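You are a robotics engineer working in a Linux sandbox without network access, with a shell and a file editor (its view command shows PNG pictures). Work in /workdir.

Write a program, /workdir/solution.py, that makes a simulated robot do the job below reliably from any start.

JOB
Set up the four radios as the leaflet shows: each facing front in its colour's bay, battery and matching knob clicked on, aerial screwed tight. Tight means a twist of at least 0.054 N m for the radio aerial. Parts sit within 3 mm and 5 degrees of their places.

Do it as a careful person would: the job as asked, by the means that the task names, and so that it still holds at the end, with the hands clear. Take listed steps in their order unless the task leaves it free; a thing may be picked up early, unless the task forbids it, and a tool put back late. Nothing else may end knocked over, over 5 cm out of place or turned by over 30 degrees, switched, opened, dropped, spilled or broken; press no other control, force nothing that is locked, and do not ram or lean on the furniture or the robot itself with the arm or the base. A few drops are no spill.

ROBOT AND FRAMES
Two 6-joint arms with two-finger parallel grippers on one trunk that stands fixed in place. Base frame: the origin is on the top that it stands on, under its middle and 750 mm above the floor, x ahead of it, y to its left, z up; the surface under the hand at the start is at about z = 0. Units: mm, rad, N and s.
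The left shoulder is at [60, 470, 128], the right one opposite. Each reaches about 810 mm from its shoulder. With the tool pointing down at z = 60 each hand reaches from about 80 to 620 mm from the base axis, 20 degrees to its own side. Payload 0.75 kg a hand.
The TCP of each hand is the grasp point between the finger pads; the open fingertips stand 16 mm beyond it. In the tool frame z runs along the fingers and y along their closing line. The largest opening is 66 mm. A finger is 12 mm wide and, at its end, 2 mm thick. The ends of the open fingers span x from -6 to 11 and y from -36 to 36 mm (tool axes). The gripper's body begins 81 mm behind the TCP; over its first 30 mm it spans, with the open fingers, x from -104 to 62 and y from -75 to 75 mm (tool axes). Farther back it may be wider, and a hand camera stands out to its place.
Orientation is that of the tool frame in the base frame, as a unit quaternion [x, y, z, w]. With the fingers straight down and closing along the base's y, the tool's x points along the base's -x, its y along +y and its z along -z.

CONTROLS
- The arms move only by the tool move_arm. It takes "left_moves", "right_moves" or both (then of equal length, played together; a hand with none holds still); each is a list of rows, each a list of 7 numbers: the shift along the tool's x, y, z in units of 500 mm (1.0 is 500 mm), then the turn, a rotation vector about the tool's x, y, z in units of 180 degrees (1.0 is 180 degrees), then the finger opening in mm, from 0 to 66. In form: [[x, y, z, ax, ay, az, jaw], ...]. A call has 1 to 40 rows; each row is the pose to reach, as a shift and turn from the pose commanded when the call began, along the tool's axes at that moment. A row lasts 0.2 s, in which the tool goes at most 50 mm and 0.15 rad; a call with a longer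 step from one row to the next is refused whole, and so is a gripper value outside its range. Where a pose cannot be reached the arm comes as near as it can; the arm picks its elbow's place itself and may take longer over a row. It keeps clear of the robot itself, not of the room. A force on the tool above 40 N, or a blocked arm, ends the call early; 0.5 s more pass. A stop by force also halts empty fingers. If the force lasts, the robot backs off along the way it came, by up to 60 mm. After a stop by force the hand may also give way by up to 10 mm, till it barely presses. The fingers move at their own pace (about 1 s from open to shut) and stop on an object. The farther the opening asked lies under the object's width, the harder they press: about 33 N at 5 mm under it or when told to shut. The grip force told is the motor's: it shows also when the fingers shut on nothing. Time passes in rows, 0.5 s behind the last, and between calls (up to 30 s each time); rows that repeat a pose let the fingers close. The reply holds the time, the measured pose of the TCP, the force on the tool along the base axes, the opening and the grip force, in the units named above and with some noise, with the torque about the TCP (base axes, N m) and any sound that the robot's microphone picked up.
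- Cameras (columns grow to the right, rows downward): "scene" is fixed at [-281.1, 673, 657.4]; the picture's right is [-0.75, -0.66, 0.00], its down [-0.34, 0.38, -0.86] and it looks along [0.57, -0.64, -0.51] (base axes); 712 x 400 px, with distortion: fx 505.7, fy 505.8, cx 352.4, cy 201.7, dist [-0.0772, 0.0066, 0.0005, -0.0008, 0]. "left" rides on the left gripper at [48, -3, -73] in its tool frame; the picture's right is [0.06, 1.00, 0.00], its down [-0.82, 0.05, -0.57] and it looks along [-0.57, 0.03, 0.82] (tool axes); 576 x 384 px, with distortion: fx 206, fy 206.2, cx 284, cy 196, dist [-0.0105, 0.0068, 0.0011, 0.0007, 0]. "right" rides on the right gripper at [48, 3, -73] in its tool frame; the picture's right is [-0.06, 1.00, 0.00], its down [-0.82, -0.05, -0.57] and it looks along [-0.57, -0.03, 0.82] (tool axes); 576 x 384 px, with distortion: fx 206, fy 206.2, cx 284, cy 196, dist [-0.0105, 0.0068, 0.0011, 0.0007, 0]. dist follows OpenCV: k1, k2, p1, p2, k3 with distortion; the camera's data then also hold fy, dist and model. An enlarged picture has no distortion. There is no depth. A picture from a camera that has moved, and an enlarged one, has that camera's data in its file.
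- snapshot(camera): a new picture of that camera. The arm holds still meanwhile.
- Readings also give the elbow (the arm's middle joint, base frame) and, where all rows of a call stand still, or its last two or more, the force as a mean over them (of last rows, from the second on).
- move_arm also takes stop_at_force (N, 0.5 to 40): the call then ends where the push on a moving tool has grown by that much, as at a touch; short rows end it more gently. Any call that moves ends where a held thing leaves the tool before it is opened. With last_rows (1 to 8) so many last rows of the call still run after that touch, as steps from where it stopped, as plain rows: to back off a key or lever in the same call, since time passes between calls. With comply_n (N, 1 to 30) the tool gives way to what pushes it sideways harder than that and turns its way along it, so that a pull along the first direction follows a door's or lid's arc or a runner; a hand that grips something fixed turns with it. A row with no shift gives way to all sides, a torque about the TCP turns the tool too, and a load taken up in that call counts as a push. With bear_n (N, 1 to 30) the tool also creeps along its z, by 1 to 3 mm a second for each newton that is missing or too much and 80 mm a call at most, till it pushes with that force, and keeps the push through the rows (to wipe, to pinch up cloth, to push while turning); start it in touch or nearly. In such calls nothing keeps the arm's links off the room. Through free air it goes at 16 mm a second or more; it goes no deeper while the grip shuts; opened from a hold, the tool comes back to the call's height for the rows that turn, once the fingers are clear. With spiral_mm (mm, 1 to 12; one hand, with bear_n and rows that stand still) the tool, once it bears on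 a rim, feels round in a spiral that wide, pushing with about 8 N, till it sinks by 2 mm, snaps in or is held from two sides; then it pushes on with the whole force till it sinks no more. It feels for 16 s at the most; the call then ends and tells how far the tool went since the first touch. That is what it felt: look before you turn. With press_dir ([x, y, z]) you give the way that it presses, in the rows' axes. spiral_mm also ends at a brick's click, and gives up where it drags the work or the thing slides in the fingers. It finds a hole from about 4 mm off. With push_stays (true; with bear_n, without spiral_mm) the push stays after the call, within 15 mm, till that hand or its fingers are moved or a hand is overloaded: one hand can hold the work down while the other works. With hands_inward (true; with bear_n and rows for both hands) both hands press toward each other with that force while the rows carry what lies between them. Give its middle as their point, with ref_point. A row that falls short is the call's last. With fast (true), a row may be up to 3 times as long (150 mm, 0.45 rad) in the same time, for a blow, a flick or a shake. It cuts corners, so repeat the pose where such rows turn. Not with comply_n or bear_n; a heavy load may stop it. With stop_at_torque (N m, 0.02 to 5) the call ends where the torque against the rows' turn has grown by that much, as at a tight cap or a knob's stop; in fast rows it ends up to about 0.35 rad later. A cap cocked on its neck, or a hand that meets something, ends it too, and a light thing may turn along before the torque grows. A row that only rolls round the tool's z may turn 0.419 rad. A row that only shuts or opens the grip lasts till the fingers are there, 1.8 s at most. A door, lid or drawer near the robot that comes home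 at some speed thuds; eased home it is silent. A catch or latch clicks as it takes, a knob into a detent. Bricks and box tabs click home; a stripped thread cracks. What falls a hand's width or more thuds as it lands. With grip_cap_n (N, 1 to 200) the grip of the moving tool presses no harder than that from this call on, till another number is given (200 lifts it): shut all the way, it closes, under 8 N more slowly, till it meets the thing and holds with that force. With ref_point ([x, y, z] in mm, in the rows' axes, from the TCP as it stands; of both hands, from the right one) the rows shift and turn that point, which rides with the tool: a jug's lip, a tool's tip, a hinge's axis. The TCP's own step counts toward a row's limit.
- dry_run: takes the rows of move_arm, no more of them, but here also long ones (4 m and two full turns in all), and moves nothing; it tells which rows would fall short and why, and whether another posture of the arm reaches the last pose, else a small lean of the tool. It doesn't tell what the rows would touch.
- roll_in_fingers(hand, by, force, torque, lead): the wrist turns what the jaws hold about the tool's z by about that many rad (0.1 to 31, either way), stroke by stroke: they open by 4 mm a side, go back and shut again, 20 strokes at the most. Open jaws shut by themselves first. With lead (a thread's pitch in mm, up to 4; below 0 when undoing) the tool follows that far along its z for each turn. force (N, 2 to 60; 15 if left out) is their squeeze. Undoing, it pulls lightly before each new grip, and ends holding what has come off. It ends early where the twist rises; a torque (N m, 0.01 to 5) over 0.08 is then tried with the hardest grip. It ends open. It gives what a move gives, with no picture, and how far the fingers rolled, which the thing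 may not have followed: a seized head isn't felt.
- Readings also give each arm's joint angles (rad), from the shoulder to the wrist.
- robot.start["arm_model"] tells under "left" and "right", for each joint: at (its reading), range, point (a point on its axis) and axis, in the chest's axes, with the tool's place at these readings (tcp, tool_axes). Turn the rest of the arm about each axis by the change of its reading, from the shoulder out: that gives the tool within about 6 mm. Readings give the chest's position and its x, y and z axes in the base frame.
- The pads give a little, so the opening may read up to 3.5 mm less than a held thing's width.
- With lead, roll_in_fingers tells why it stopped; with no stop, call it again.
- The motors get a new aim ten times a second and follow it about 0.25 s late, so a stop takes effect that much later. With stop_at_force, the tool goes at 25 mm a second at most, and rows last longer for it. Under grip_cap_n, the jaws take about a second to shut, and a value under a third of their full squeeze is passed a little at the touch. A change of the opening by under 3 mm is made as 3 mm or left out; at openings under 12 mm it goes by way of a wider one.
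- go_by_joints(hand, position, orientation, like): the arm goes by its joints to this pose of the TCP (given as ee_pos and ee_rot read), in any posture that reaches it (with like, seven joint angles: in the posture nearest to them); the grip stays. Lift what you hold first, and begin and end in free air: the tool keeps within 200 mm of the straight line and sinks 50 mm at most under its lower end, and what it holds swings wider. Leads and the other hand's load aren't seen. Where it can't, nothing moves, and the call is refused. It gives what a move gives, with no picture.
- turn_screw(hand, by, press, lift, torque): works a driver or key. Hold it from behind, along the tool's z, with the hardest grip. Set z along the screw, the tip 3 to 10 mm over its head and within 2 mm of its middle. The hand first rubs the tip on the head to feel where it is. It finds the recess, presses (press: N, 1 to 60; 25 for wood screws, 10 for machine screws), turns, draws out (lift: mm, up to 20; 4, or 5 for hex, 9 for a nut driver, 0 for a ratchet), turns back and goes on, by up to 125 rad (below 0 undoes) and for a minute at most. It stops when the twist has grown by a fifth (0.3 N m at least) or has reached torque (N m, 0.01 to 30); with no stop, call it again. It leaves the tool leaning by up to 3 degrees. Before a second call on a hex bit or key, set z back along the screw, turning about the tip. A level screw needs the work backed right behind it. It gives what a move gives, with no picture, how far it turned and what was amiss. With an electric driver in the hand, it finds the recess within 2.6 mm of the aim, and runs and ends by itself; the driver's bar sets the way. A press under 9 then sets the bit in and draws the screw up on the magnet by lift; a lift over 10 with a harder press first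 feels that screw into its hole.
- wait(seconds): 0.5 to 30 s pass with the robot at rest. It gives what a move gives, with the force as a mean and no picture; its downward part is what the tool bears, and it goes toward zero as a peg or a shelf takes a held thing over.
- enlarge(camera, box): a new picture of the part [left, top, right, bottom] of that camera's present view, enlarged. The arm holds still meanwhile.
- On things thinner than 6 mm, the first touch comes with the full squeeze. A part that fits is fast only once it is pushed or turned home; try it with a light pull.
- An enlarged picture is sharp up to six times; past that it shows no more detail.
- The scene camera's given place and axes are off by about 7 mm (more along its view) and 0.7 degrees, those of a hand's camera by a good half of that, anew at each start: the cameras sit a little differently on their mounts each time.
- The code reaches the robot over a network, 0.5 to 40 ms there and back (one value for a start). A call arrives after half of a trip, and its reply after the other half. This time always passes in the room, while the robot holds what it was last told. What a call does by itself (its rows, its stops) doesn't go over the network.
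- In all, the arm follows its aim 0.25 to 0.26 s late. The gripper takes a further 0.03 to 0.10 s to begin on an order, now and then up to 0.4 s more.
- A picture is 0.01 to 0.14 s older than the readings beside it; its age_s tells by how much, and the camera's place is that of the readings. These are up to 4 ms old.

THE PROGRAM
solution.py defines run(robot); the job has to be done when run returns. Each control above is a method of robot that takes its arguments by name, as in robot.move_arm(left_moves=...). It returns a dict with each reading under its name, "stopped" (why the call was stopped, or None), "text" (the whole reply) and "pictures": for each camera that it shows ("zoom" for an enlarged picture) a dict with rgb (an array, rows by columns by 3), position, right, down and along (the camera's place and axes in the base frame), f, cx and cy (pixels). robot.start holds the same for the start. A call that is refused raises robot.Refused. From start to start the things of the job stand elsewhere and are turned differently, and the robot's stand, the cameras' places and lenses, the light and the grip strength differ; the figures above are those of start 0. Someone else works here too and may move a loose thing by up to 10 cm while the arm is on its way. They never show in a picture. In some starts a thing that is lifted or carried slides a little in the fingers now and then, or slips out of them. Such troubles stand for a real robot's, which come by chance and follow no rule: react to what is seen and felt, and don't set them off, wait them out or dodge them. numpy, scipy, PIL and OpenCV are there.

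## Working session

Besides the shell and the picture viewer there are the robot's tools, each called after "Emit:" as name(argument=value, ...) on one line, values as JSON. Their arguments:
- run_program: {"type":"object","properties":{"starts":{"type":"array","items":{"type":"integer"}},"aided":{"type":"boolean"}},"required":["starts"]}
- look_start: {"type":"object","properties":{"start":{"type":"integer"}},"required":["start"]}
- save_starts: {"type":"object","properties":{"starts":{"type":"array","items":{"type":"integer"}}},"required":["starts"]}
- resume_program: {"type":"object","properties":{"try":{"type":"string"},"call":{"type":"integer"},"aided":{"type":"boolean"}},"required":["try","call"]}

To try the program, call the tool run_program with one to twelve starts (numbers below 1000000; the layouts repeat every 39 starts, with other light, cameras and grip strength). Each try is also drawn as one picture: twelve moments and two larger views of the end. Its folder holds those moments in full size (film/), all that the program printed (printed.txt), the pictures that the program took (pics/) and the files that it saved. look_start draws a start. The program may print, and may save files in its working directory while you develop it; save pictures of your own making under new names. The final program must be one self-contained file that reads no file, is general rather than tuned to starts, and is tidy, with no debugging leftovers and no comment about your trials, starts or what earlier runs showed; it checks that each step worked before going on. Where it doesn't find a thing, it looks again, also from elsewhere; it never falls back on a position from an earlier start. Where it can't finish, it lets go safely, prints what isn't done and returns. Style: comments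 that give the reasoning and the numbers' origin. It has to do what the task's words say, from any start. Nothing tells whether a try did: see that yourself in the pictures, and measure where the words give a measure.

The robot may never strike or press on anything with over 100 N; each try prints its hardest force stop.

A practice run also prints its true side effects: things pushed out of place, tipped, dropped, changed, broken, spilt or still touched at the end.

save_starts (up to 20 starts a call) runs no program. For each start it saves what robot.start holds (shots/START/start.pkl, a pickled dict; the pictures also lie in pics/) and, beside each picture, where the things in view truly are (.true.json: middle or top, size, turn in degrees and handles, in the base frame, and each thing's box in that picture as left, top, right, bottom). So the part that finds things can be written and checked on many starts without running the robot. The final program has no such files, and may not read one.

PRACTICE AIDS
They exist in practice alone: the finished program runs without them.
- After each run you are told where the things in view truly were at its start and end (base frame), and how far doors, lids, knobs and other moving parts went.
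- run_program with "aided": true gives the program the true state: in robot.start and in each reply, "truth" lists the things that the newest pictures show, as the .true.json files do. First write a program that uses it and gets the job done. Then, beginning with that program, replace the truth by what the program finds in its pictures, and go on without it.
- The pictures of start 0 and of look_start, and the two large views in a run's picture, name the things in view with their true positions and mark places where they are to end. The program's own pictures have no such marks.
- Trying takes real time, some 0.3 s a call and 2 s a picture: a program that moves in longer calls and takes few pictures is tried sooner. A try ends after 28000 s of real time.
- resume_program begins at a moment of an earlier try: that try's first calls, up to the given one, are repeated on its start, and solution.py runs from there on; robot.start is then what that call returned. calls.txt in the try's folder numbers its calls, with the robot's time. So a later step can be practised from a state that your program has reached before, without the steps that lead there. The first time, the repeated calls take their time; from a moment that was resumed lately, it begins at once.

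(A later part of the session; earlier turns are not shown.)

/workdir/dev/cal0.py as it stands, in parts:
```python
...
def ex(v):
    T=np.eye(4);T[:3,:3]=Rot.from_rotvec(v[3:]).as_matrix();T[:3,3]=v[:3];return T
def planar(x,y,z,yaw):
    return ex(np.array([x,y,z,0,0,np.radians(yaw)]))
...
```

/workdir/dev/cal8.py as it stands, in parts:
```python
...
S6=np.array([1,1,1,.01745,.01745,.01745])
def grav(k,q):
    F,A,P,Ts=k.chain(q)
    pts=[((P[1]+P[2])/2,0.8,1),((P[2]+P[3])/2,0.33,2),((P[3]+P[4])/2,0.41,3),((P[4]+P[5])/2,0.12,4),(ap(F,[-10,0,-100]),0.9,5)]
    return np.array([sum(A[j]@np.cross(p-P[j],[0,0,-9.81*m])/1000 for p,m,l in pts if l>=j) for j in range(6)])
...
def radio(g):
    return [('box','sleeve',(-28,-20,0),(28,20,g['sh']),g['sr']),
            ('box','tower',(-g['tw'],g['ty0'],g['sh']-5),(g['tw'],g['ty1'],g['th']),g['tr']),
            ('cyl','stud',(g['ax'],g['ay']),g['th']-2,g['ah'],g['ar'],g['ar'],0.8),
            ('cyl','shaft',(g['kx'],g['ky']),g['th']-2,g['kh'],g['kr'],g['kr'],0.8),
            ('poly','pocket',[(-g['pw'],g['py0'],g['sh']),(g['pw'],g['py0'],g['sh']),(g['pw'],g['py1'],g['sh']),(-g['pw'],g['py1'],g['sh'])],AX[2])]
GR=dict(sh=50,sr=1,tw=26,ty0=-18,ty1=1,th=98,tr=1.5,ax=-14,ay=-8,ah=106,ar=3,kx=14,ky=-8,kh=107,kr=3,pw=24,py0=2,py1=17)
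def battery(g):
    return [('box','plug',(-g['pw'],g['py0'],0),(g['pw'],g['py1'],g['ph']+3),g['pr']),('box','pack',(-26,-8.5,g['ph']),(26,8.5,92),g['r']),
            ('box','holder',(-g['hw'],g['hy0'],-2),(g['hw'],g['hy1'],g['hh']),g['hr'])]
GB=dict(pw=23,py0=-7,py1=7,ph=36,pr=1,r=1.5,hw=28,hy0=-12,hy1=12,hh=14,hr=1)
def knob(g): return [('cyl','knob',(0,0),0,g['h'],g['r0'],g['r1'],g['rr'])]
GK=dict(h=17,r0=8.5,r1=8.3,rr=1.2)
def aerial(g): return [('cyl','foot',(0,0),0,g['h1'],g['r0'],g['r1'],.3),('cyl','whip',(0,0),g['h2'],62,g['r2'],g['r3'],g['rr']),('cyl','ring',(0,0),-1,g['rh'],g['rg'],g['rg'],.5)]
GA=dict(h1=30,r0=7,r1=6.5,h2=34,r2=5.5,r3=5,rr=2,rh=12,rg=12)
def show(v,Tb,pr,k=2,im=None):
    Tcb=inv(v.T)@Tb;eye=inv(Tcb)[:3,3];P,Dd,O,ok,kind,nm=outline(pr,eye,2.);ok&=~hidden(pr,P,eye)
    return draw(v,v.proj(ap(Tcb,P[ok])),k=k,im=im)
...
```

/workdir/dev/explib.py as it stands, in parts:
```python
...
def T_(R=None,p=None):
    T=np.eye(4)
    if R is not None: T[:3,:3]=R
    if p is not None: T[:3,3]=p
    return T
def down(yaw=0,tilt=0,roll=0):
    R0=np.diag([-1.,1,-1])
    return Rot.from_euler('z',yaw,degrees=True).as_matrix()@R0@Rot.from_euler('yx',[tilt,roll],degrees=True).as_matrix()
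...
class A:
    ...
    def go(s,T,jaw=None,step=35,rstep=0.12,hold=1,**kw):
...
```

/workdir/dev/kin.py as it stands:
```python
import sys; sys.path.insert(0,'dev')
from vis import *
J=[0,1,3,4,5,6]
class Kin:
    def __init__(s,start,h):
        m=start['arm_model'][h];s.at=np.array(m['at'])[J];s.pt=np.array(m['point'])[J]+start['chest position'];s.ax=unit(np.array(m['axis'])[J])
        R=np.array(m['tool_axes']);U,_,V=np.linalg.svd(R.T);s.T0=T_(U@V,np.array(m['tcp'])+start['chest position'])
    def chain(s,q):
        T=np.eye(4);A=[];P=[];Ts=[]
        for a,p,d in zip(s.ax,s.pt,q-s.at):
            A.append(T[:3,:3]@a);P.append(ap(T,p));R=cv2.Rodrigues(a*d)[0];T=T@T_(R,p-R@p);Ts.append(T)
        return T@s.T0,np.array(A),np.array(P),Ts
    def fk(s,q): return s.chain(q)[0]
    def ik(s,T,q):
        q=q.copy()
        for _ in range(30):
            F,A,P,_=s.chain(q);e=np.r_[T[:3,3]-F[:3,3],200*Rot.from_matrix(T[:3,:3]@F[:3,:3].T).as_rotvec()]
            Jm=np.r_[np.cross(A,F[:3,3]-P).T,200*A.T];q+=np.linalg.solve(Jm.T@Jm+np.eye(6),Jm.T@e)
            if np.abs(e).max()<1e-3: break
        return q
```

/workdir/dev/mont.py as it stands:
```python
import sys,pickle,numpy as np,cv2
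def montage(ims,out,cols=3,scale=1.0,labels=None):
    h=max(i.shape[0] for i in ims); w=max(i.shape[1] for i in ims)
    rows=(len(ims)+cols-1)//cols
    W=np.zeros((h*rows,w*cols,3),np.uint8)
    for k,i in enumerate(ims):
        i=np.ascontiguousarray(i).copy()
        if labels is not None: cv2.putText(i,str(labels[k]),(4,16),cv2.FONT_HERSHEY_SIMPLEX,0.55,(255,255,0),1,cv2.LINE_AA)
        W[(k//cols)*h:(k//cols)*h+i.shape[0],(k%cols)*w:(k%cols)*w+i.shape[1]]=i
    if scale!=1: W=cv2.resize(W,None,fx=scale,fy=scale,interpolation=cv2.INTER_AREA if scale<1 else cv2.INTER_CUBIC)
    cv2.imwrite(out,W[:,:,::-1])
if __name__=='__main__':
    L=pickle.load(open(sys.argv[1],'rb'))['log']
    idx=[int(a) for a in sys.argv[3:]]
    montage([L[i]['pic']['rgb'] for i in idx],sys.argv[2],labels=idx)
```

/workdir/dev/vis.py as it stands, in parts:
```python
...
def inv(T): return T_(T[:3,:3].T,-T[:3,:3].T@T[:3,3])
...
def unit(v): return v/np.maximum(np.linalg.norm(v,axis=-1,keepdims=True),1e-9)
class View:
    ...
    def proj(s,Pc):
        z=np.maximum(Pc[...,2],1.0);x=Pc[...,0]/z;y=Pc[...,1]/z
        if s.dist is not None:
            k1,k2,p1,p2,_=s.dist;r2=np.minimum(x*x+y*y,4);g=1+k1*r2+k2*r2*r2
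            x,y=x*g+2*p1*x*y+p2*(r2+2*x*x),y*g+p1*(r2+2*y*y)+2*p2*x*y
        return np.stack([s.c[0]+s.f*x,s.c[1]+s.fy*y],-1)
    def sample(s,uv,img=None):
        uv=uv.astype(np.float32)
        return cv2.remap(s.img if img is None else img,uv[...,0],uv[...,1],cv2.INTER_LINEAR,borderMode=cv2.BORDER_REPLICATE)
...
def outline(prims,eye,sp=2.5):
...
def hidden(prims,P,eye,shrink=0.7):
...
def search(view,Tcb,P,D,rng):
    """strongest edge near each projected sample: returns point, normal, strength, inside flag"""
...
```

```bash
cd /workdir; cat > dev/cal9.py <<'EOF'
from cal8 import *
from cal2 import charger,fingermask
from cal0 import labels
GC=dict(pitch=78,x0=0,lw=52,y0=-42,y1=-20,z=34.2)
D=pickle.load(open('runs/006_start7/log.pkl','rb'));L=D['log'];k=Kin(D['start'],'right')
X0=pickle.load(open('dev/calx.pkl','rb'))['005_start7','right','+sag'][:18]
V=[]
for l in L:
    v=View(l['pic']);v.q=np.array(l['q'])[J];v.tau=grav(k,v.q);v.B=inv(k.fk(v.q))@v.read;v.tag=l['tag'];v.M=l['M'];V.append(v)
def camT(v,x): return k.fk(v.q+np.radians(x[:6]+x[12:18]*v.tau))@v.B@ex(x[6:12]*S6)
if __name__=='__main__':
    for v in V: v.T=camT(v,X0)
    GR.update(tw=25,ty0=-17,ty1=2,ax=-15,kx=14,ay=-7,ky=-7)
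    idx=[i for i,v in enumerate(V) if v.tag=='radio']
    ims=[show(V[i],planar(367,-372,9,-90),radio(GR),1) for i in idx[1:4]+idx[5:8]]
    idx=[i for i,v in enumerate(V) if v.tag=='bat']
    ims+=[show(V[i],planar(297,-372,9,-90),battery(GB),1) for i in (idx[-5],idx[-4],idx[-2])]
    ims+=[show(V[i],planar(223,-344,9,-90),aerial(GA),1) for i in [i for i,v in enumerate(V) if v.tag=='aer'][1:3]]
    ims+=[show(V[i],planar(223,-400,9,-90),knob(GK),1) for i in [i for i,v in enumerate(V) if v.tag=='knob'][2:3]]
    montage(ims,'pics/a.png')
EOF
python3 dev/cal9.py
```

```text
(no output)
```

View /workdir/pics/a.png

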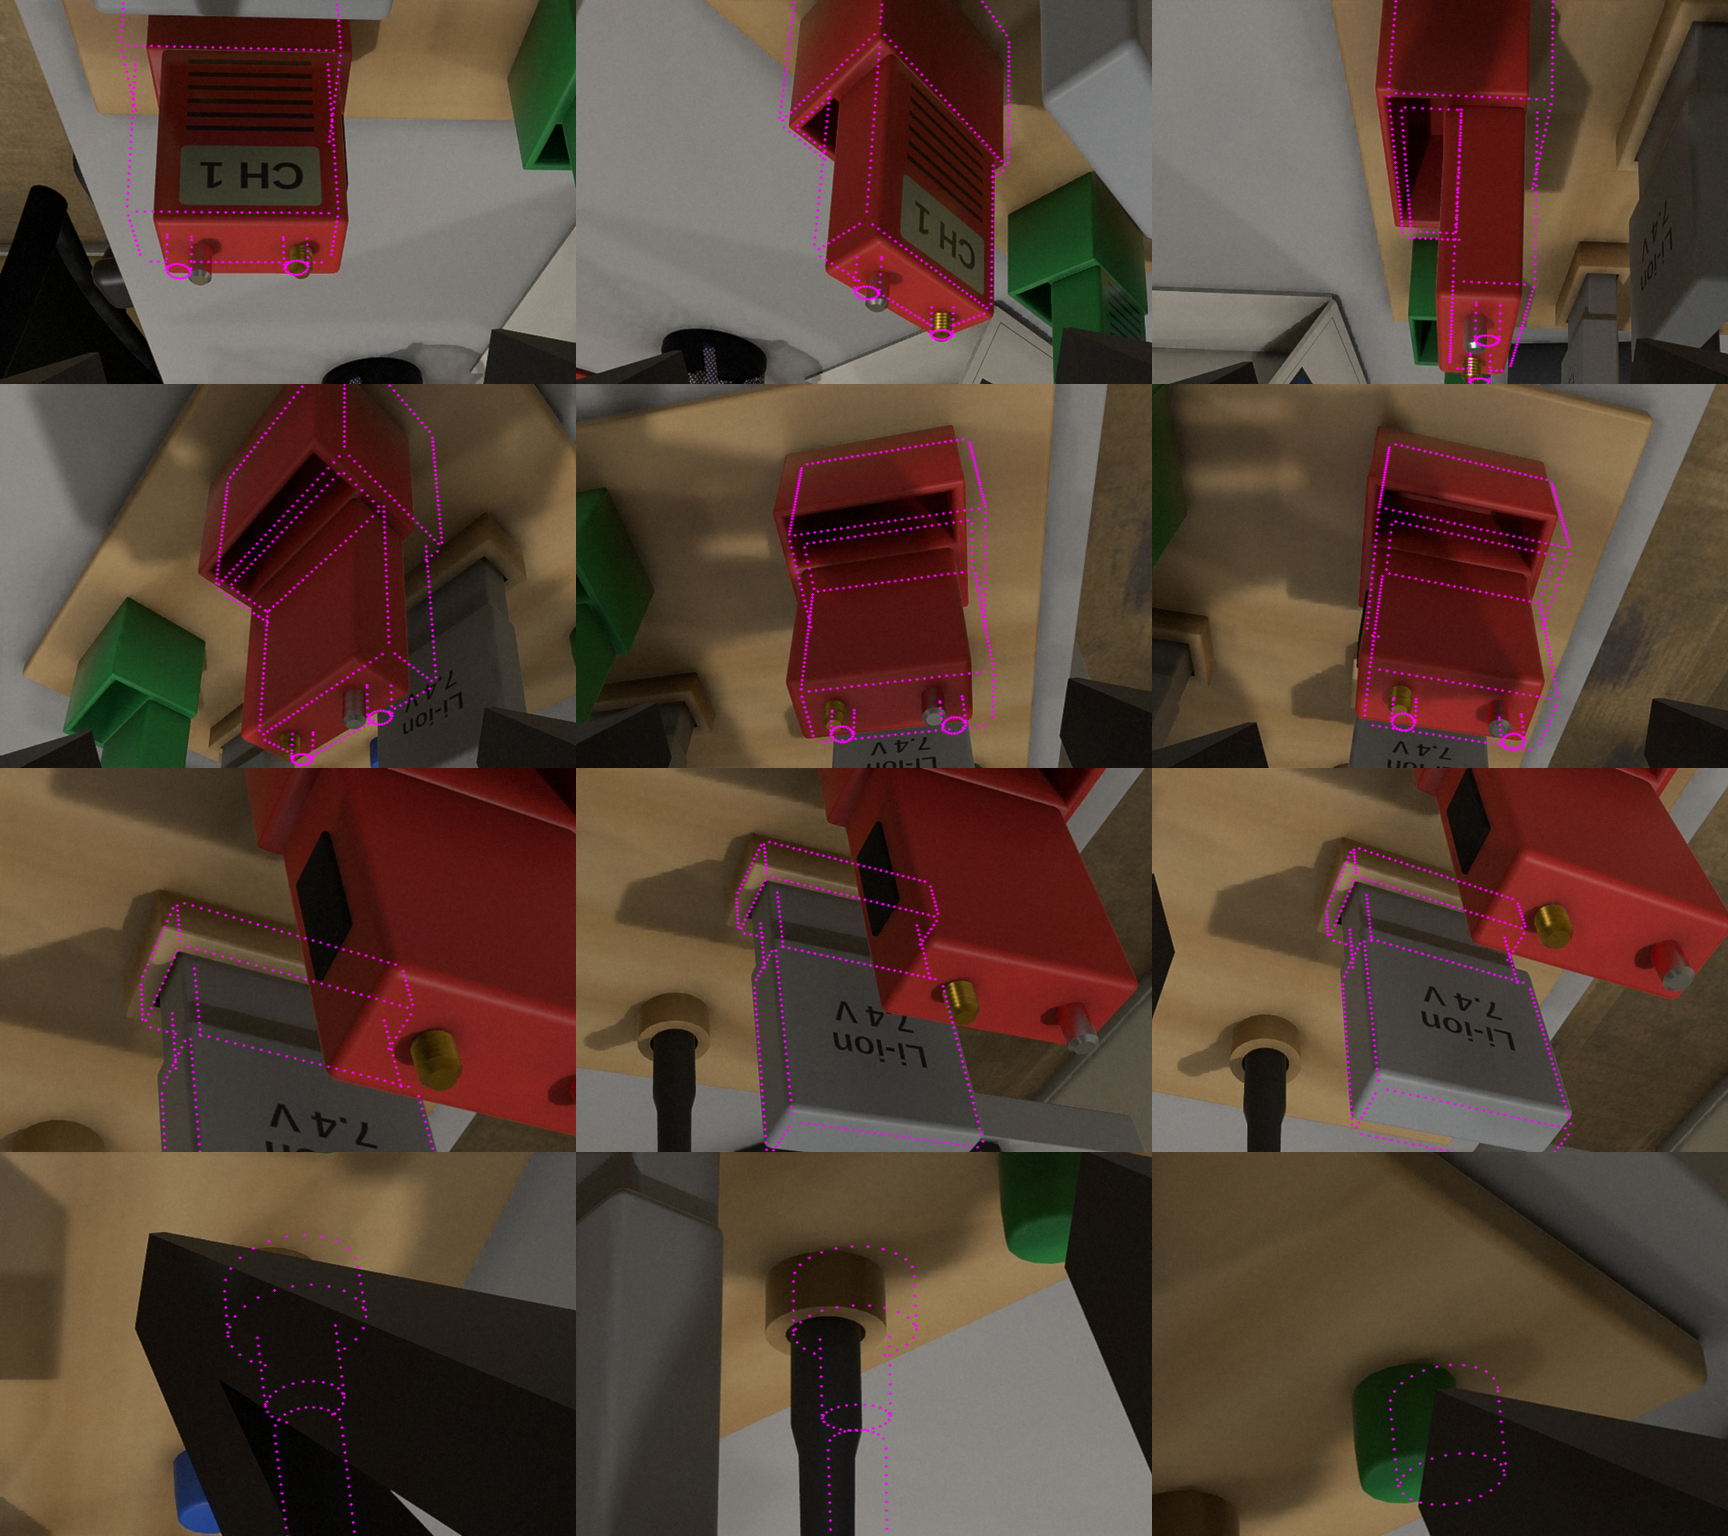

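```bash
cd /workdir; cat > dev/cal10.py <<'EOF'
from cal9 import *
GR.update(tw=24.5,ty0=-17,ty1=2,ax=-15,kx=14,ay=-7,ky=-7,sh=50,pw=24.5,py0=4,py1=17.5)
GB.update(pw=23.5,py0=-8.4,py1=4,hw=29,hy0=-14,hy1=9)
GA.update(h1=30,h2=36,r1=6.8)
def board(g): return [('box','b',(-120,-110,-5),(120,110,9),g['r'])]
GEO=dict(radio=(radio,GR),bat=(battery,GB),knob=(knob,GK),aer=(aerial,GA),ch=(charger,GC),board=(board,dict(r=1.5)))
B=[['ch',258,0,0,97],['radio',367,-372,9,-90],['radio',367,-252,9,-90],['bat',297,-372,9,-90],['bat',297,-252,9,-90],['knob',223,-400,9,-90],['knob',223,-280,9,-90],['aer',223,-344,9,-90],['aer',223,-224,9,-90]]
FING=[np.array([(7.6,33,16),(-2.4,33,16),(-16,33,-65),(28,33,-65),(7.6,35,16),(-2.4,35,16),(-16,65,-65),(30,65,-65)])*[1,s,1] for s in (-1,1)]
def fmask(v):
    m=np.zeros((v.h,v.w),np.uint8)
    for F in FING:
        Pc=ap(inv(v.read@ex(X0[6:12]*S6))@v.M,F);Pc=Pc[Pc[:,2]>5]
        cv2.fillConvexPoly(m,cv2.convexHull(v.proj(Pc).round().astype(np.int32)),1)
    return cv2.dilate(m,np.ones((1+2*int(v.f/50),)*2,np.uint8))
SKIP=('stud:bot','shaft:bot','foot:top','whip:bot','foot:bot','pocket:e0','tower:y-z-','tower:y+z-','tower:z-x-','tower:z-x+','plug:y-z+','plug:y+z+','plug:z+x-','plug:z+x+','holder:y-z-','holder:y+z-','holder:z-x-','holder:z-x+','ring:bot')
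def samples(v,T,bi,poses):
    kind=B[bi][0];fn,g=GEO[kind];Tb=poses[bi];eye=ap(inv(Tb),T[:3,3]);pr=fn(g)
    P,Dd,O,ok,kd,nm=outline(pr,eye,2.);ok&=~np.isin(nm,SKIP)
    if kind=='ch': ok&=kd==2
    uv=v.proj(ap(inv(T)@Tb,P));ok&=(uv>4).all(1)&(uv<[v.w-5,v.h-5]).all(1)&(ap(inv(T)@Tb,P)[:,2]>30)
    if ok.sum()<20: return None
    ok[ok]&=v.fm[uv[ok,1].astype(int),uv[ok,0].astype(int)]==0
    Pw=ap(Tb,P)
    for bj,b in enumerate(B):
        f2,g2=GEO[b[0]];ok[ok]&=~hidden(f2(g2),ap(inv(poses[bj]),Pw[ok]),ap(inv(poses[bj]),T[:3,3]))
    return (P,Dd,ok,kd,nm,eye) if ok.sum()>20 else None
poses=[planar(*b[1:]) for b in B]
for v in V: v.fm=fmask(v);v.T=camT(v,X0)
x=X0.copy();PB=np.array([b[1:] for b in B],float)
# coarse: per picture shift
obs=[]
for v in V:
    S=[(bi,samples(v,v.T,bi,poses)) for bi in range(len(B))];S=[s for s in S if s[1] is not None]
    v.sh=np.zeros(2)
    if not S: continue
    P=np.concatenate([ap(poses[bi],s[0][s[2]]) for bi,s in S]);Dd=np.concatenate([s[1][s[2]]@poses[bi][:3,:3].T for bi,s in S])
    uv=v.proj(ap(inv(v.T),P));t=unit(v.proj(ap(inv(v.T),P+.2*Dd))-uv);n=np.stack([-t[:,1],t[:,0]],1)
    sc=v.f/206;im=cv2.GaussianBlur(v.img,(0,0),sc*.7);gx=cv2.Sobel(im,-1,1,0)/8*sc;gy=cv2.Sobel(im,-1,0,1)/8*sc
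    r=np.arange(-10,10.1,1)*sc;Sh=np.stack(np.meshgrid(r,r),-1).reshape(-1,2);q=uv[None]+Sh[:,None]
    g=np.linalg.norm(v.sample(q,gx)*n[None,:,:1]+v.sample(q,gy)*n[None,:,1:],axis=2);v.sh=Sh[np.minimum(g,8).sum(1).argmax()]
gk=[(kd,key) for kd in ('radio','bat','knob','aer') for key in GEO[kd][1]]
for it,rng in enumerate((2.0,1.6,1.2,1.0,.8,.6,.5,.4,.4)):
    H=[];rows=[];rs=[];meta=[]
    npar=18+3*len(B)+len(gk)+6*len(V);Hm=np.zeros((npar,npar));gv=np.zeros(npar)
    if it==0: dv=np.zeros((len(V),6))
    allr={}
    for vi,v in enumerate(V):
        T=camT(v,x)@ex(dv[vi]*S6);v.T=T;Tx=[camT(v,x+np.eye(18)[a]*1e-3)@ex(dv[vi]*S6) for a in range(18)]+[camT(v,x)@ex((dv[vi]+np.eye(6)[a]*1e-3)*S6) for a in range(6)]
        for bi in range(len(B)):
            s=samples(v,T,bi,poses)
            if s is None: continue
            P,Dd,ok,kd,nm,eye=s;Tcb=inv(T)@poses[bi];ppm=v.f/np.median(ap(Tcb,P[ok])[:,2])
            if ppm<1.2 and B[bi][0]!='ch' and it>3: continue
            c0=v.c
            if it==0: v.c=(c0[0]+v.sh[0],c0[1]+v.sh[1])
            m,n,st,ins=search(v,Tcb,P,Dd,max(2,rng*ppm));v.c=c0;ok=ok&ins&(st>5)
            if ok.sum()<10: continue
            m=m[ok];n=n[ok];f=lambda Tcb,P:((v.proj(ap(Tcb,P[ok]))-m)*n).sum(1)
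            r=f(Tcb,P);cols=list(range(18))+list(range(npar-6*len(V)+6*vi,npar-6*len(V)+6*vi+6));Jm=[(f(inv(t)@poses[bi],P)-r)/1e-3 for t in Tx]
            for a,e in enumerate((0,1,3)):
                cols.append(18+3*bi+a);Jm.append((f(inv(T)@planar(*(PB[bi]+np.eye(4)[e]*1e-3)),P)-r)/1e-3)
            fn,g=GEO[B[bi][0]]
            if it>1:
              for a,(kd_,key) in enumerate(gk):
                if kd_==B[bi][0]:
                    P2=outline(fn({**g,key:g[key]+1e-3}),eye,2.)[0]
                    if len(P2)==len(P): cols.append(18+3*len(B)+a);Jm.append((f(Tcb,P2)-r)/1e-3)
            Jm=np.array(Jm).T;w=1/(1+(r/(max(.7,rng*ppm/3) if it else 99))**2)/np.where(kd[ok]==1,2,1)**2/(1+ppm*.3)**2
            Hm[np.ix_(cols,cols)]+=Jm.T@(Jm*w[:,None]);gv[cols]+=Jm.T@(w*r)
            for a,b in zip(nm[ok],r/ppm): allr.setdefault(B[bi][0]+' '+a,[]).append(b)
    sig=np.r_[[2]*6,3,3,3,.4,.4,.4,[.5]*6,np.tile([1,1,.5],len(B)),[1.0]*len(gk),np.tile([.15,.15,.15,.03,.03,.03],len(V))]
    cur=np.r_[x,(PB-np.array([b[1:] for b in B]))[:,[0,1,3]].ravel(),np.zeros(len(gk)),dv.ravel()]
    d=-np.linalg.solve(Hm+np.diag(sig**-2.),gv+cur/sig**2)
    x+=d[:18];PB[:,[0,1,3]]+=d[18:18+3*len(B)].reshape(-1,3);poses=[planar(*p) for p in PB];dv+=d[-6*len(V):].reshape(-1,6)
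    for a,(kd,key) in enumerate(gk): GEO[kd][1][key]+=d[18+3*len(B)+a]
    print(it,np.median(np.abs(np.concatenate(list(allr.values())))).round(3))
print(x.reshape(3,6),X0.reshape(3,6),PB,dv.std(0),sep='\n')
for kd in ('radio','bat','knob','aer'): print(kd,{a:round(float(b),1) for a,b in GEO[kd][1].items()})
for v,d in zip(V,dv): v.T=camT(v,x)@ex(d*S6)
pickle.dump(([v.T for v in V],PB,{k:g[1] for k,g in GEO.items()}),open('dev/geo.pkl','wb'))
tag=lambda t:[i for i,v in enumerate(V) if v.tag==t]
ims=[show(V[i],poses[1],radio(GR),1) for i in [tag('radio')[j] for j in (2,5,6)]+[tag('top')[j] for j in (0,4,6)]]
ims+=[show(V[i],poses[3],battery(GB),1) for i in [tag('bat')[j] for j in (-6,-4,-2)]]
ims+=[show(V[i],poses[7],aerial(GA),1) for i in tag('aer')[0:3:2]]+[show(V[i],poses[5],knob(GK),1) for i in tag('knob')[:1]]
montage(ims,'pics/a.png')
EOF
time python3 dev/cal10.py
```

```text
0 2.996
1 0.71
2 0.595
3 0.462
4 0.314
5 0.24
6 0.209
7 0.184
8 0.17
[[ 1.37 -0.39  0.5  -0.71 -3.   -3.83]
 [-0.03  3.94 -0.71  0.14  0.09 -0.17]
 [ 0.    0.06 -0.05  0.45  0.11  0.05]]
[[ 1.39 -1.4   1.1  -0.65 -2.97 -3.7 ]
 [ 0.47  2.1   1.77  0.01  0.03 -0.18]
 [ 0.    0.1  -0.09  0.83  0.43 -0.29]]
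[[ 259.09    1.55    0.     98.18]
 [ 373.45 -367.35    9.    -89.13]
 [ 371.58 -247.57    9.    -89.31]
 [ 303.43 -368.48    9.    -89.08]
 [ 301.57 -248.73    9.    -89.02]
 [ 230.01 -397.6     9.    -90.  ]
 [ 228.19 -277.88    9.    -90.  ]
 [ 229.21 -341.62    9.    -90.  ]
 [ 227.59 -222.48    9.    -90.  ]]
[0.12 0.09 0.06 0.01 0.02 0.01]
radio {'sh': 46.5, 'sr': 1.3, 'tw': 24.0, 'ty0': -19.6, 'ty1': 1.8, 'th': 97.9, 'tr': 2.2, 'ax': -13.0, 'ay': -8.6, 'ah': 104.5, 'ar': 2.6, 'kx': 13.5, 'ky': -8.6, 'kh': 106.2, 'kr': 2.9, 'pw': 24.1, 'py0': 4.0, 'py1': 18.3}
bat {'pw': 24.0, 'py0': -8.5, 'py1': 4.9, 'ph': 37.2, 'pr': 0.9, 'r': 1.9, 'hw': 29.7, 'hy0': -14.3, 'hy1': 10.4, 'hh': 13.2, 'hr': 0.2}
knob {'h': 17.5, 'r0': 8.5, 'r1': 8.1, 'rr': 1.5}
aer {'h1': 30.0, 'r0': 7.4, 'r1': 6.7, 'h2': 36.0, 'r2': 5.5, 'r3': 4.8, 'rr': 1.7, 'rh': 13.0, 'rg': 11.9}
real	0m43.480s
user	0m56.662s
sys	0m0.495s
```

View /workdir/pics/a.png

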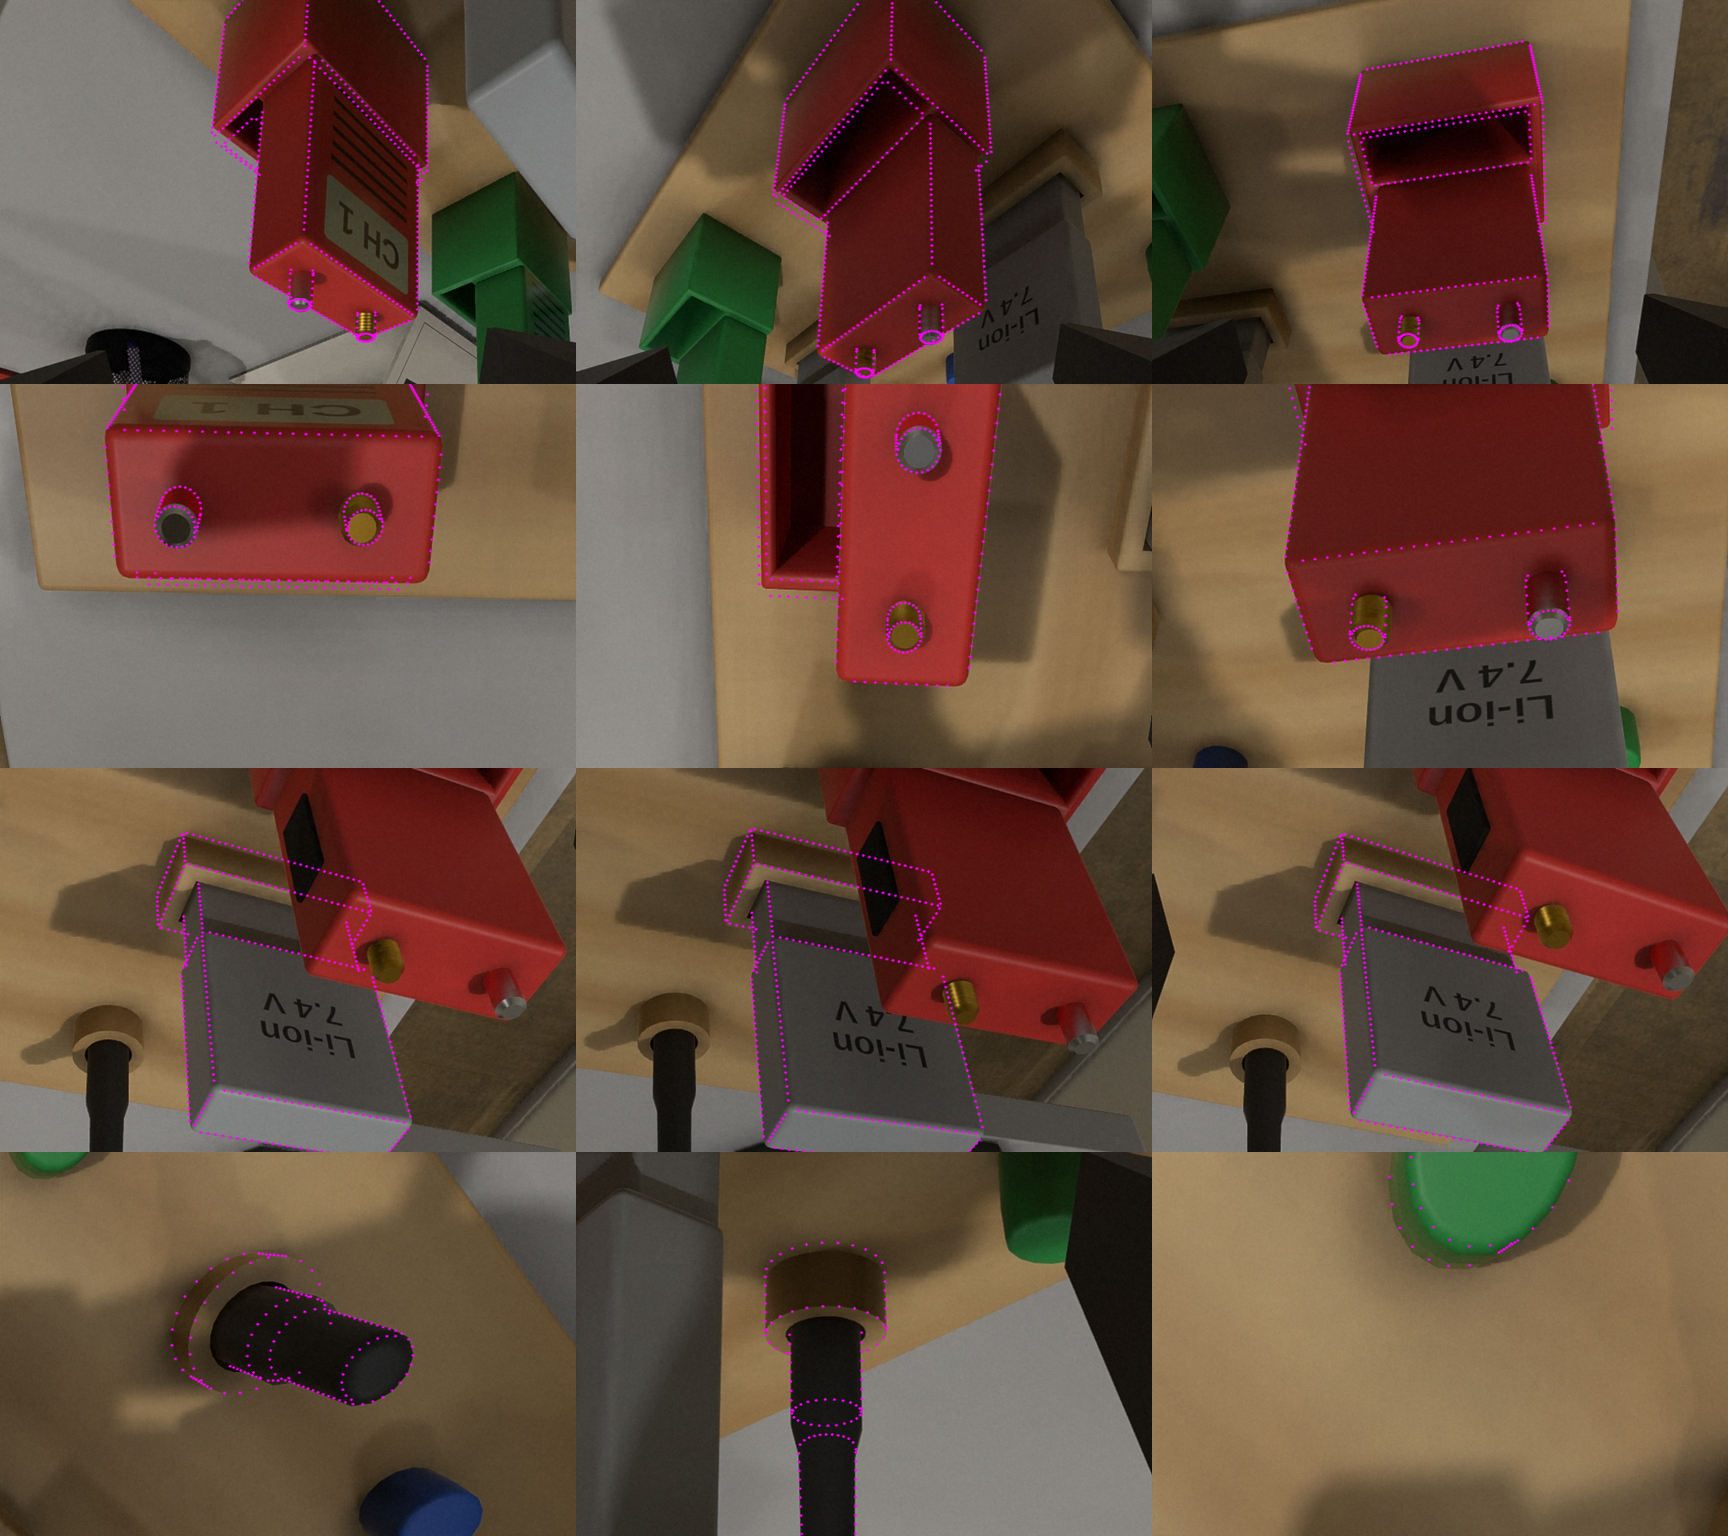

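```bash
cd /workdir; python3 - <<'EOF'
s=open('dev/cal8.py').read()
s=s.replace("(-28,-20,0),(28,20,g['sh'])","(-g['sw'],-g['sd'],0),(g['sw'],g['sd'],g['sh'])").replace("(-g['tw'],g['ty0'],g['sh']-5)","(-g['tw']+g['tx'],g['ty0'],g['sh']-5)").replace("(g['tw'],g['ty1'],g['th'])","(g['tw']+g['tx'],g['ty1'],g['th'])")
s=s.replace("GR=dict(","GR=dict(sw=27,sd=20,tx=0,").replace("(-26,-8.5,g['ph']),(26,8.5,92)","(-g['w'],-g['d'],g['ph']),(g['w'],g['d'],g['h'])").replace("GB=dict(","GB=dict(w=26,d=8.5,h=92,")
s=s.replace("g['h2'],62,","g['h2'],g['h'],").replace("GA=dict(","GA=dict(h=62,")
open('dev/cal8.py','w').write(s)
s=open('dev/cal10.py').read()
s=s.replace("GR.update(tw=24.5,ty0=-17,ty1=2,ax=-15,kx=14,ay=-7,ky=-7,sh=50,pw=24.5,py0=4,py1=17.5)","GR.update(tw=24,ty0=-19,ty1=2,ax=-13,kx=13,ay=-8.5,ky=-8.5,sh=48,pw=24.5,py0=4,py1=17.5,ah=105,kh=106.5,tr=2)")
s=s.replace("(2.0,1.6,1.2,1.0,.8,.6,.5,.4,.4)","(2.0,2.0,1.6,1.6,1.2,1.2,1.0,1.0,.8,.8,.6,.6,.5,.5,.4,.4,.4)").replace("np.tile([1,1,.5],len(B))","np.tile([5,5,1.5],len(B))")
s+="""
for a,b in allr.items():
    if len(b)>60 and not a.startswith('ch'): print(a,len(b),np.round(np.median(np.abs(b)),2),end=' | ')
"""
open('dev/cal10.py','w').write(s)
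EOF
time python3 dev/cal10.py | tail -22
```

```text
16 0.128
[[ 1.32  0.06 -0.01 -0.75 -2.96 -3.92]
 [-0.17  3.43 -0.14  0.11  0.11 -0.13]
 [ 0.    0.01 -0.01  0.28  0.13  0.02]]
[[ 1.39 -1.4   1.1  -0.65 -2.97 -3.7 ]
 [ 0.47  2.1   1.77  0.01  0.03 -0.18]
 [ 0.    0.1  -0.09  0.83  0.43 -0.29]]
[[ 260.68    2.91    0.     98.19]
 [ 375.46 -367.23    9.    -89.05]
 [ 373.49 -247.5     9.    -89.14]
 [ 305.42 -368.37    9.    -89.  ]
 [ 303.44 -248.51    9.    -89.  ]
 [ 232.08 -397.46    9.    -90.  ]
 [ 230.18 -277.72    9.    -90.  ]
 [ 231.25 -341.61    9.    -90.  ]
 [ 229.25 -221.7     9.    -90.  ]]
[0.09 0.07 0.05 0.01 0.01 0.01]
radio {'sw': 27.7, 'sd': 19.7, 'tx': -0.0, 'sh': 44.4, 'sr': 0.4, 'tw': 23.9, 'ty0': -19.7, 'ty1': 1.7, 'th': 97.9, 'tr': 2.0, 'ax': -12.5, 'ay': -8.8, 'ah': 104.0, 'ar': 3.0, 'kx': 13.4, 'ky': -8.8, 'kh': 106.3, 'kr': 3.0, 'pw': 24.5, 'py0': 4.0, 'py1': 19.0}
bat {'w': 25.9, 'd': 8.5, 'h': 91.9, 'pw': 23.9, 'py0': -8.6, 'py1': 5.0, 'ph': 34.9, 'pr': 0.7, 'r': 1.7, 'hw': 29.6, 'hy0': -14.5, 'hy1': 10.7, 'hh': 13.5, 'hr': -0.2}
knob {'h': 16.8, 'r0': 8.5, 'r1': 8.0, 'rr': 0.9}
aer {'h': 61.8, 'h1': 30.0, 'r0': 7.1, 'r1': 6.8, 'h2': 36.0, 'r2': 5.4, 'r3': 4.8, 'rr': 2.0, 'rh': 12.5, 'rg': 12.0}
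bat plug:x-y- 172 0.06 | bat holder:y-z+ 240 0.2 | bat holder:z+x- 202 0.08 | bat holder:x+y- 93 0.1 | aer foot:side 177 0.08 | aer whip:top 103 0.14 | aer whip:side 203 0.08 | aer ring:top 179 0.13 | aer ring:side 111 0.14 | radio sleeve:y-z- 191 0.11 | radio sleeve:y-z+ 307 0.49 | radio sleeve:y+z+ 601 0.48 | radio sleeve:z+x- 289 0.39 | radio sleeve:z+x+ 525 0.4 | radio sleeve:x-y- 266 0.08 | radio sleeve:x+y- 575 0.11 | radio tower:y-z+ 977 0.07 | radio tower:y+z+ 861 0.11 | radio tower:z+x- 423 0.06 | radio tower:z+x+ 366 0.09 | radio tower:x-y- 512 0.08 | radio tower:x+y- 738 0.12 | radio stud:top 871 0.22 | radio stud:side 340 0.09 | radio shaft:top 934 0.29 | radio shaft:side 397 0.08 | radio pocket:e2 589 0.22 | bat pack:y+z- 173 0.23 | bat pack:y+z+ 515 0.1 | bat pack:x-y+ 352 0.09 | bat pack:x+y+ 524 0.08 | bat holder:y+z+ 559 0.13 | bat holder:z+x+ 230 0.18 | bat holder:x-y+ 131 0.16 | bat holder:x+y+ 108 0.46 | bat plug:x+y+ 187 0.2 | bat pack:z-x+ 81 0.34 | radio sleeve:z-x+ 431 0.07 | radio sleeve:x+y+ 630 0.08 | radio tower:x+y+ 793 0.1 | radio pocket:e1 120 0.37 | bat pack:z+x- 86 0.1 | bat pack:z+x+ 134 0.28 | bat pack:y-z- 87 0.28 | bat pack:y-z+ 257 0.15 | bat pack:x-y- 279 0.05 | bat pack:x+y- 370 0.14 | knob knob:top 212 0.14 | knob knob:side 159 0.12 | bat plug:x+y- 202 0.12 | radio pocket:e3 138 0.41 | bat plug:x-y+ 143 0.07 | knob knob:bot 113 0.06 | radio sleeve:y+z- 279 0.08 | radio sleeve:x-y+ 264 0.11 | radio tower:x-y+ 462 0.09 | 
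real	1m28.022s
user	2m1.464s
sys	0m0.371s
```

```bash
cd /workdir; cat > dev/cal11.py <<'EOF'
from cal9 import *
Ts,PB,G=pickle.load(open('dev/geo.pkl','rb'))
for v,T in zip(V,Ts): v.T=T
tag=lambda t:[i for i,v in enumerate(V) if v.tag==t]
def br(v): v.rgb=(255*(v.rgb/255.)**0.6).astype(np.uint8);return v
ims=[show(br(V[i]),planar(*PB[1]),radio(G['radio']),2) for i in (tag('radio')[4],tag('radio')[5])]
ims=[ims[0][:,200:950],ims[1][:,200:950]]
# rectified view of a bay on the planes z=34 and z=10
for i in tag('ch')[:2]:
    v=br(V[i]);Tcb=inv(v.T)@planar(*PB[0]);xs=np.arange(-5,89,.125)+(0 if i==tag('ch')[0] else 34);ys=np.arange(55,-25,-.125);Xg,Yg=np.meshgrid(xs*(-1 if 1 else 1),ys)
    im=v.sample(v.proj(ap(Tcb,np.stack([Xg,Yg,0*Xg+34],-1))),v.rgb)
    for c in (-39,-117):
      for z,col in ((34,(255,0,255)),(8,(0,255,255))):
        for a,b in ((-28,-6),(28,-6),(28,34),(-28,34)):
            P=np.array([c+a,b,z],float);e=inv(Tcb)[:3,3];Q=e+(P-e)*(34-e[2])/(z-e[2]);cv2.circle(im,(int((-Q[0]-xs[0])*8),int((55-Q[1])*8)),2,col,-1)
    ims.append(im)
montage(ims,'pics/a.png',cols=2)
EOF
python3 dev/cal11.py
```

```text
(no output)
```

View /workdir/pics/a.png

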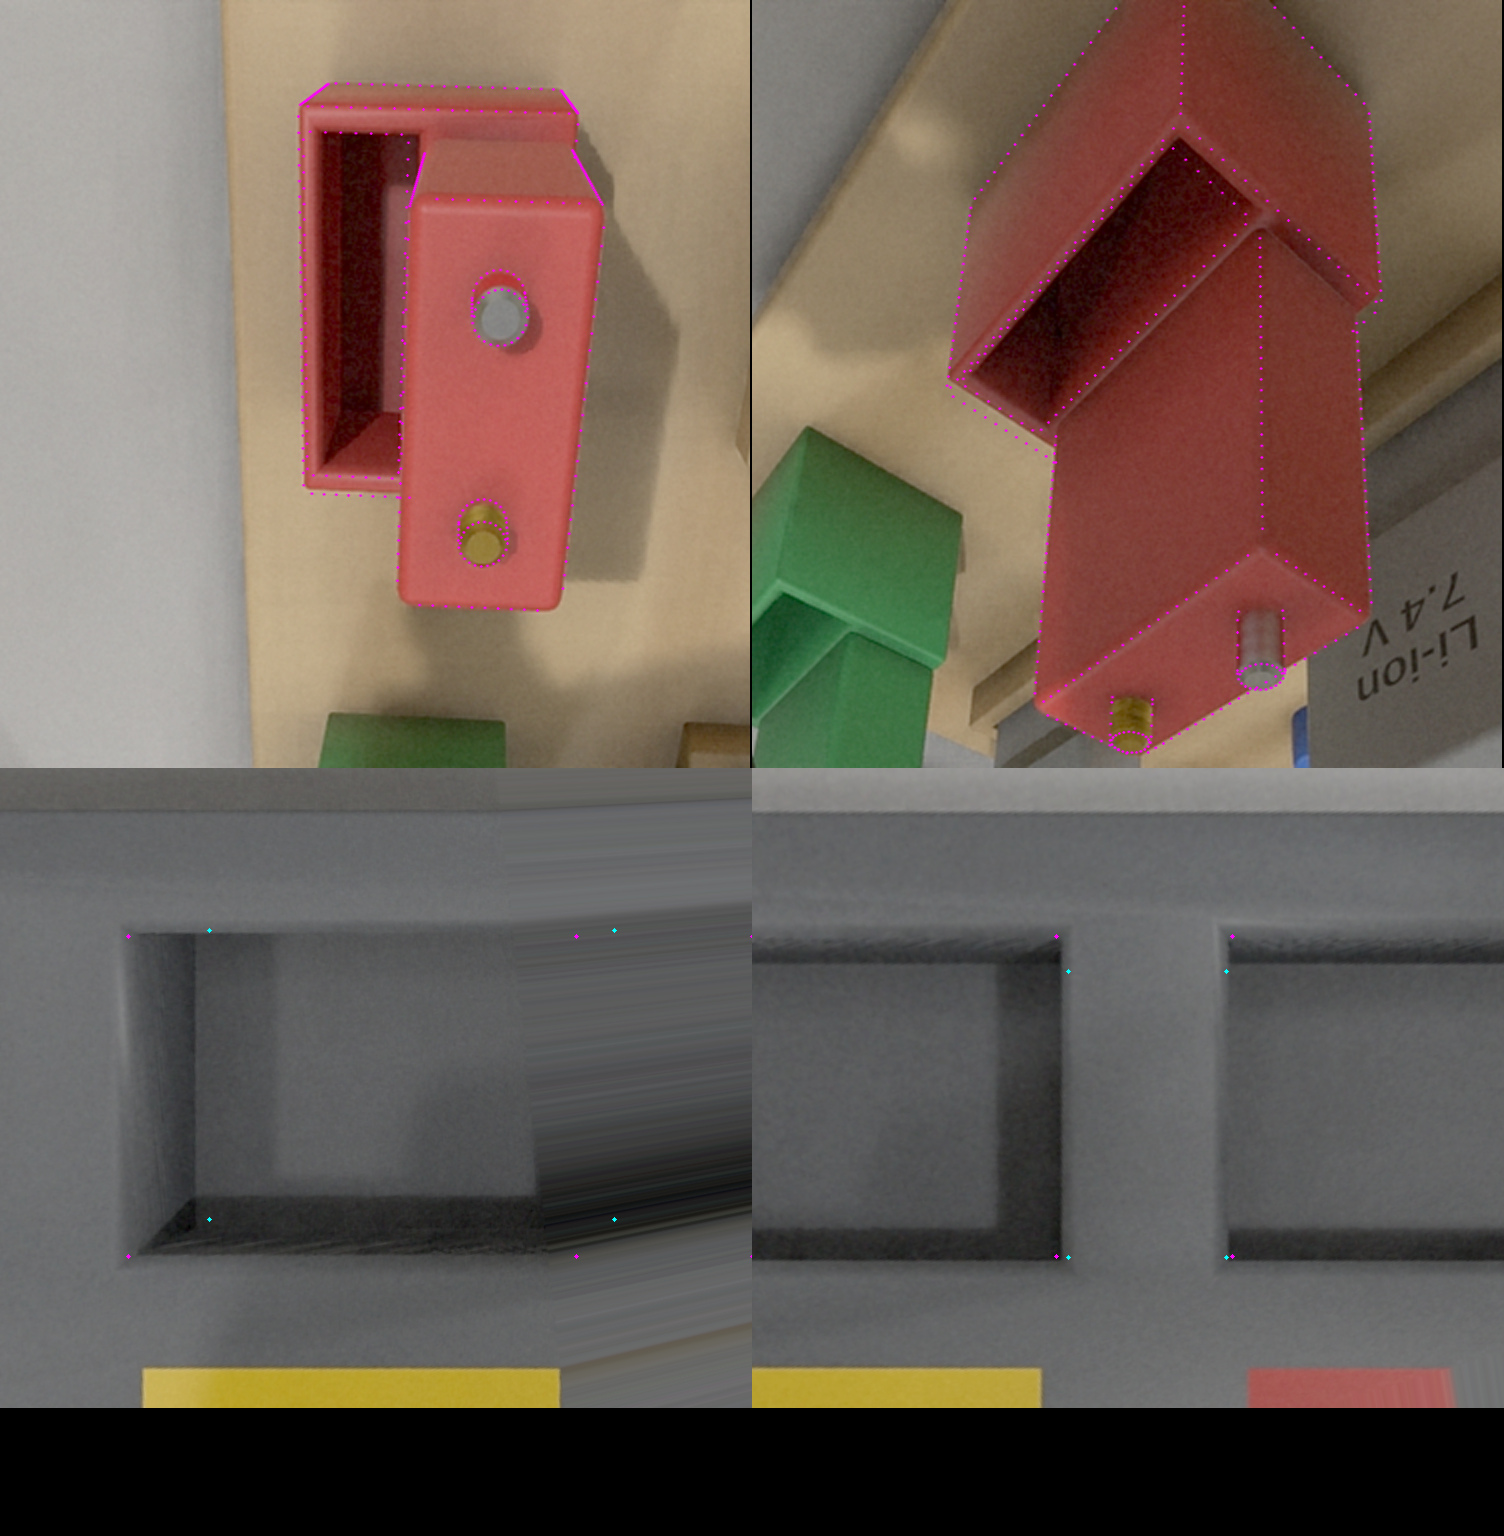

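```bash
cd /workdir; sed -i 's/sh=48,pw=24.5,py0=4,py1=17.5/sh=42,pw=24.5,py0=3,py1=17/; s/(2.0,2.0,1.6,1.6,1.2,1.2,1.0,1.0,.8,.8,.6,.6,.5,.5,.4,.4,.4)/(2.0,2.0,1.6,1.2,1.2,1.0,.8,.8,.6,.5,.5,.4,.4,.4)/' dev/cal10.py; python3 dev/cal10.py | tail -5 | head -4
cat > dev/e4.py <<'EOF'
import cv2
J=[0,1,3,4,5,6]
def unit(v): return v/np.maximum(np.linalg.norm(v,axis=-1,keepdims=True),1e-9)
def ap(T,P): return np.asarray(P,float)@T[:3,:3].T+T[:3,3]
EOF
sed -n '/^class Kin/,$p' dev/kin.py >> dev/e4.py
cat >> dev/e4.py <<'EOF'
def run(robot):
    ML=[]
    def rec(a,tag): ML.append((a.h,tag,a.C.copy(),{k:v for k,v in a.r.items() if k not in('pictures','truth')}))
    R=A(robot,'right');L=A(robot,'left')
    L.go(T_(down(0,0),[300,430,260]))
    for a,sg in ((R,-1),(L,1)):
        k=Kin(robot.start,a.h)
        for P,yaw in (([250,sg*330,200],0),([260,sg*120,170],60),([270,-sg*20,150],-sg*90)):
            a.go(T_(down(yaw,0),P),hold=2);rec(a,'arr')
            q0=k.ik(a.C,np.array(a.r[a.h+'_joint angles'])[J])
            for d in (2,2.2,2.4,2.4,1.8,1.2,0.6,0,-0.6,-1.2,-1.8,-2,-2,-1.4,-0.8,-0.2,0.4,1,1.6):
                a.go(k.fk(q0+np.radians(d)*np.array([.4,1,-.8,.5,.6,.5])),hold=0);rec(a,'step')
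            a.r=robot.wait(seconds=3);rec(a,'wait')
        if a is R:
            r=robot.dry_run(right_moves=[[0,0,0.02,0,0,0,66],[0,0.6,0,0,0,0,66]]);print(r['text'])
        a.go(T_(down(0,0),[130,sg*120,150]),jaw=0);a.go(T_(down(0,0),[130,sg*120,40]),hold=2);rec(a,'arr')
        for z in (30,25,20,15,10,5,0,-5,-10,-15,-20,-25,-15,-5,5,15,25,40):
            a.go(T_(down(0,0),[130,sg*120,z]),hold=1);rec(a,'press')
            if a.r['stopped']: break
        a.go(T_(down(0,0),[130,sg*120,24]),hold=1);rec(a,'arr')
        a.go(a.C,hold=10,bear_n=12);rec(a,'bear');print(a.r['text'][-300:])
        a.r=robot.wait(seconds=1);rec(a,'wait')
        a.go(T_(None,[0,0,40])@a.C,hold=1);rec(a,'up')
        a.go(T_(None,[0,0,-60])@a.C,hold=1,stop_at_force=5);rec(a,'stop');print(a.r['stopped'])
        a.go(T_(None,[0,0,150])@a.C,hold=1);rec(a,'up')
        a.go(T_(down(0,0),[300,sg*430,260]),jaw=66)
    pickle.dump((ML,{k:v for k,v in robot.start.items() if k!='pictures'}),open('ml.pkl','wb'))
EOF
cat dev/explib.py dev/e4.py > solution.py
```

```text
radio {'sw': 27.9, 'sd': 19.9, 'tx': 0.0, 'sh': 41.7, 'sr': 0.7, 'tw': 23.9, 'ty0': -19.8, 'ty1': 1.6, 'th': 97.9, 'tr': 2.0, 'ax': -12.5, 'ay': -8.9, 'ah': 104.1, 'ar': 3.0, 'kx': 13.5, 'ky': -8.9, 'kh': 106.4, 'kr': 3.0, 'pw': 24.9, 'py0': 3.0, 'py1': 17.6}
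bat {'w': 25.9, 'd': 8.5, 'h': 91.9, 'pw': 24.0, 'py0': -8.6, 'py1': 5.0, 'ph': 35.4, 'pr': 0.8, 'r': 1.8, 'hw': 29.7, 'hy0': -14.4, 'hy1': 10.7, 'hh': 13.5, 'hr': -0.2}
knob {'h': 16.7, 'r0': 8.5, 'r1': 8.0, 'rr': 0.8}
aer {'h': 61.8, 'h1': 30.0, 'r0': 7.1, 'r1': 6.8, 'h2': 36.0, 'r2': 5.4, 'r3': 4.8, 'rr': 1.9, 'rh': 12.4, 'rg': 12.0}
```

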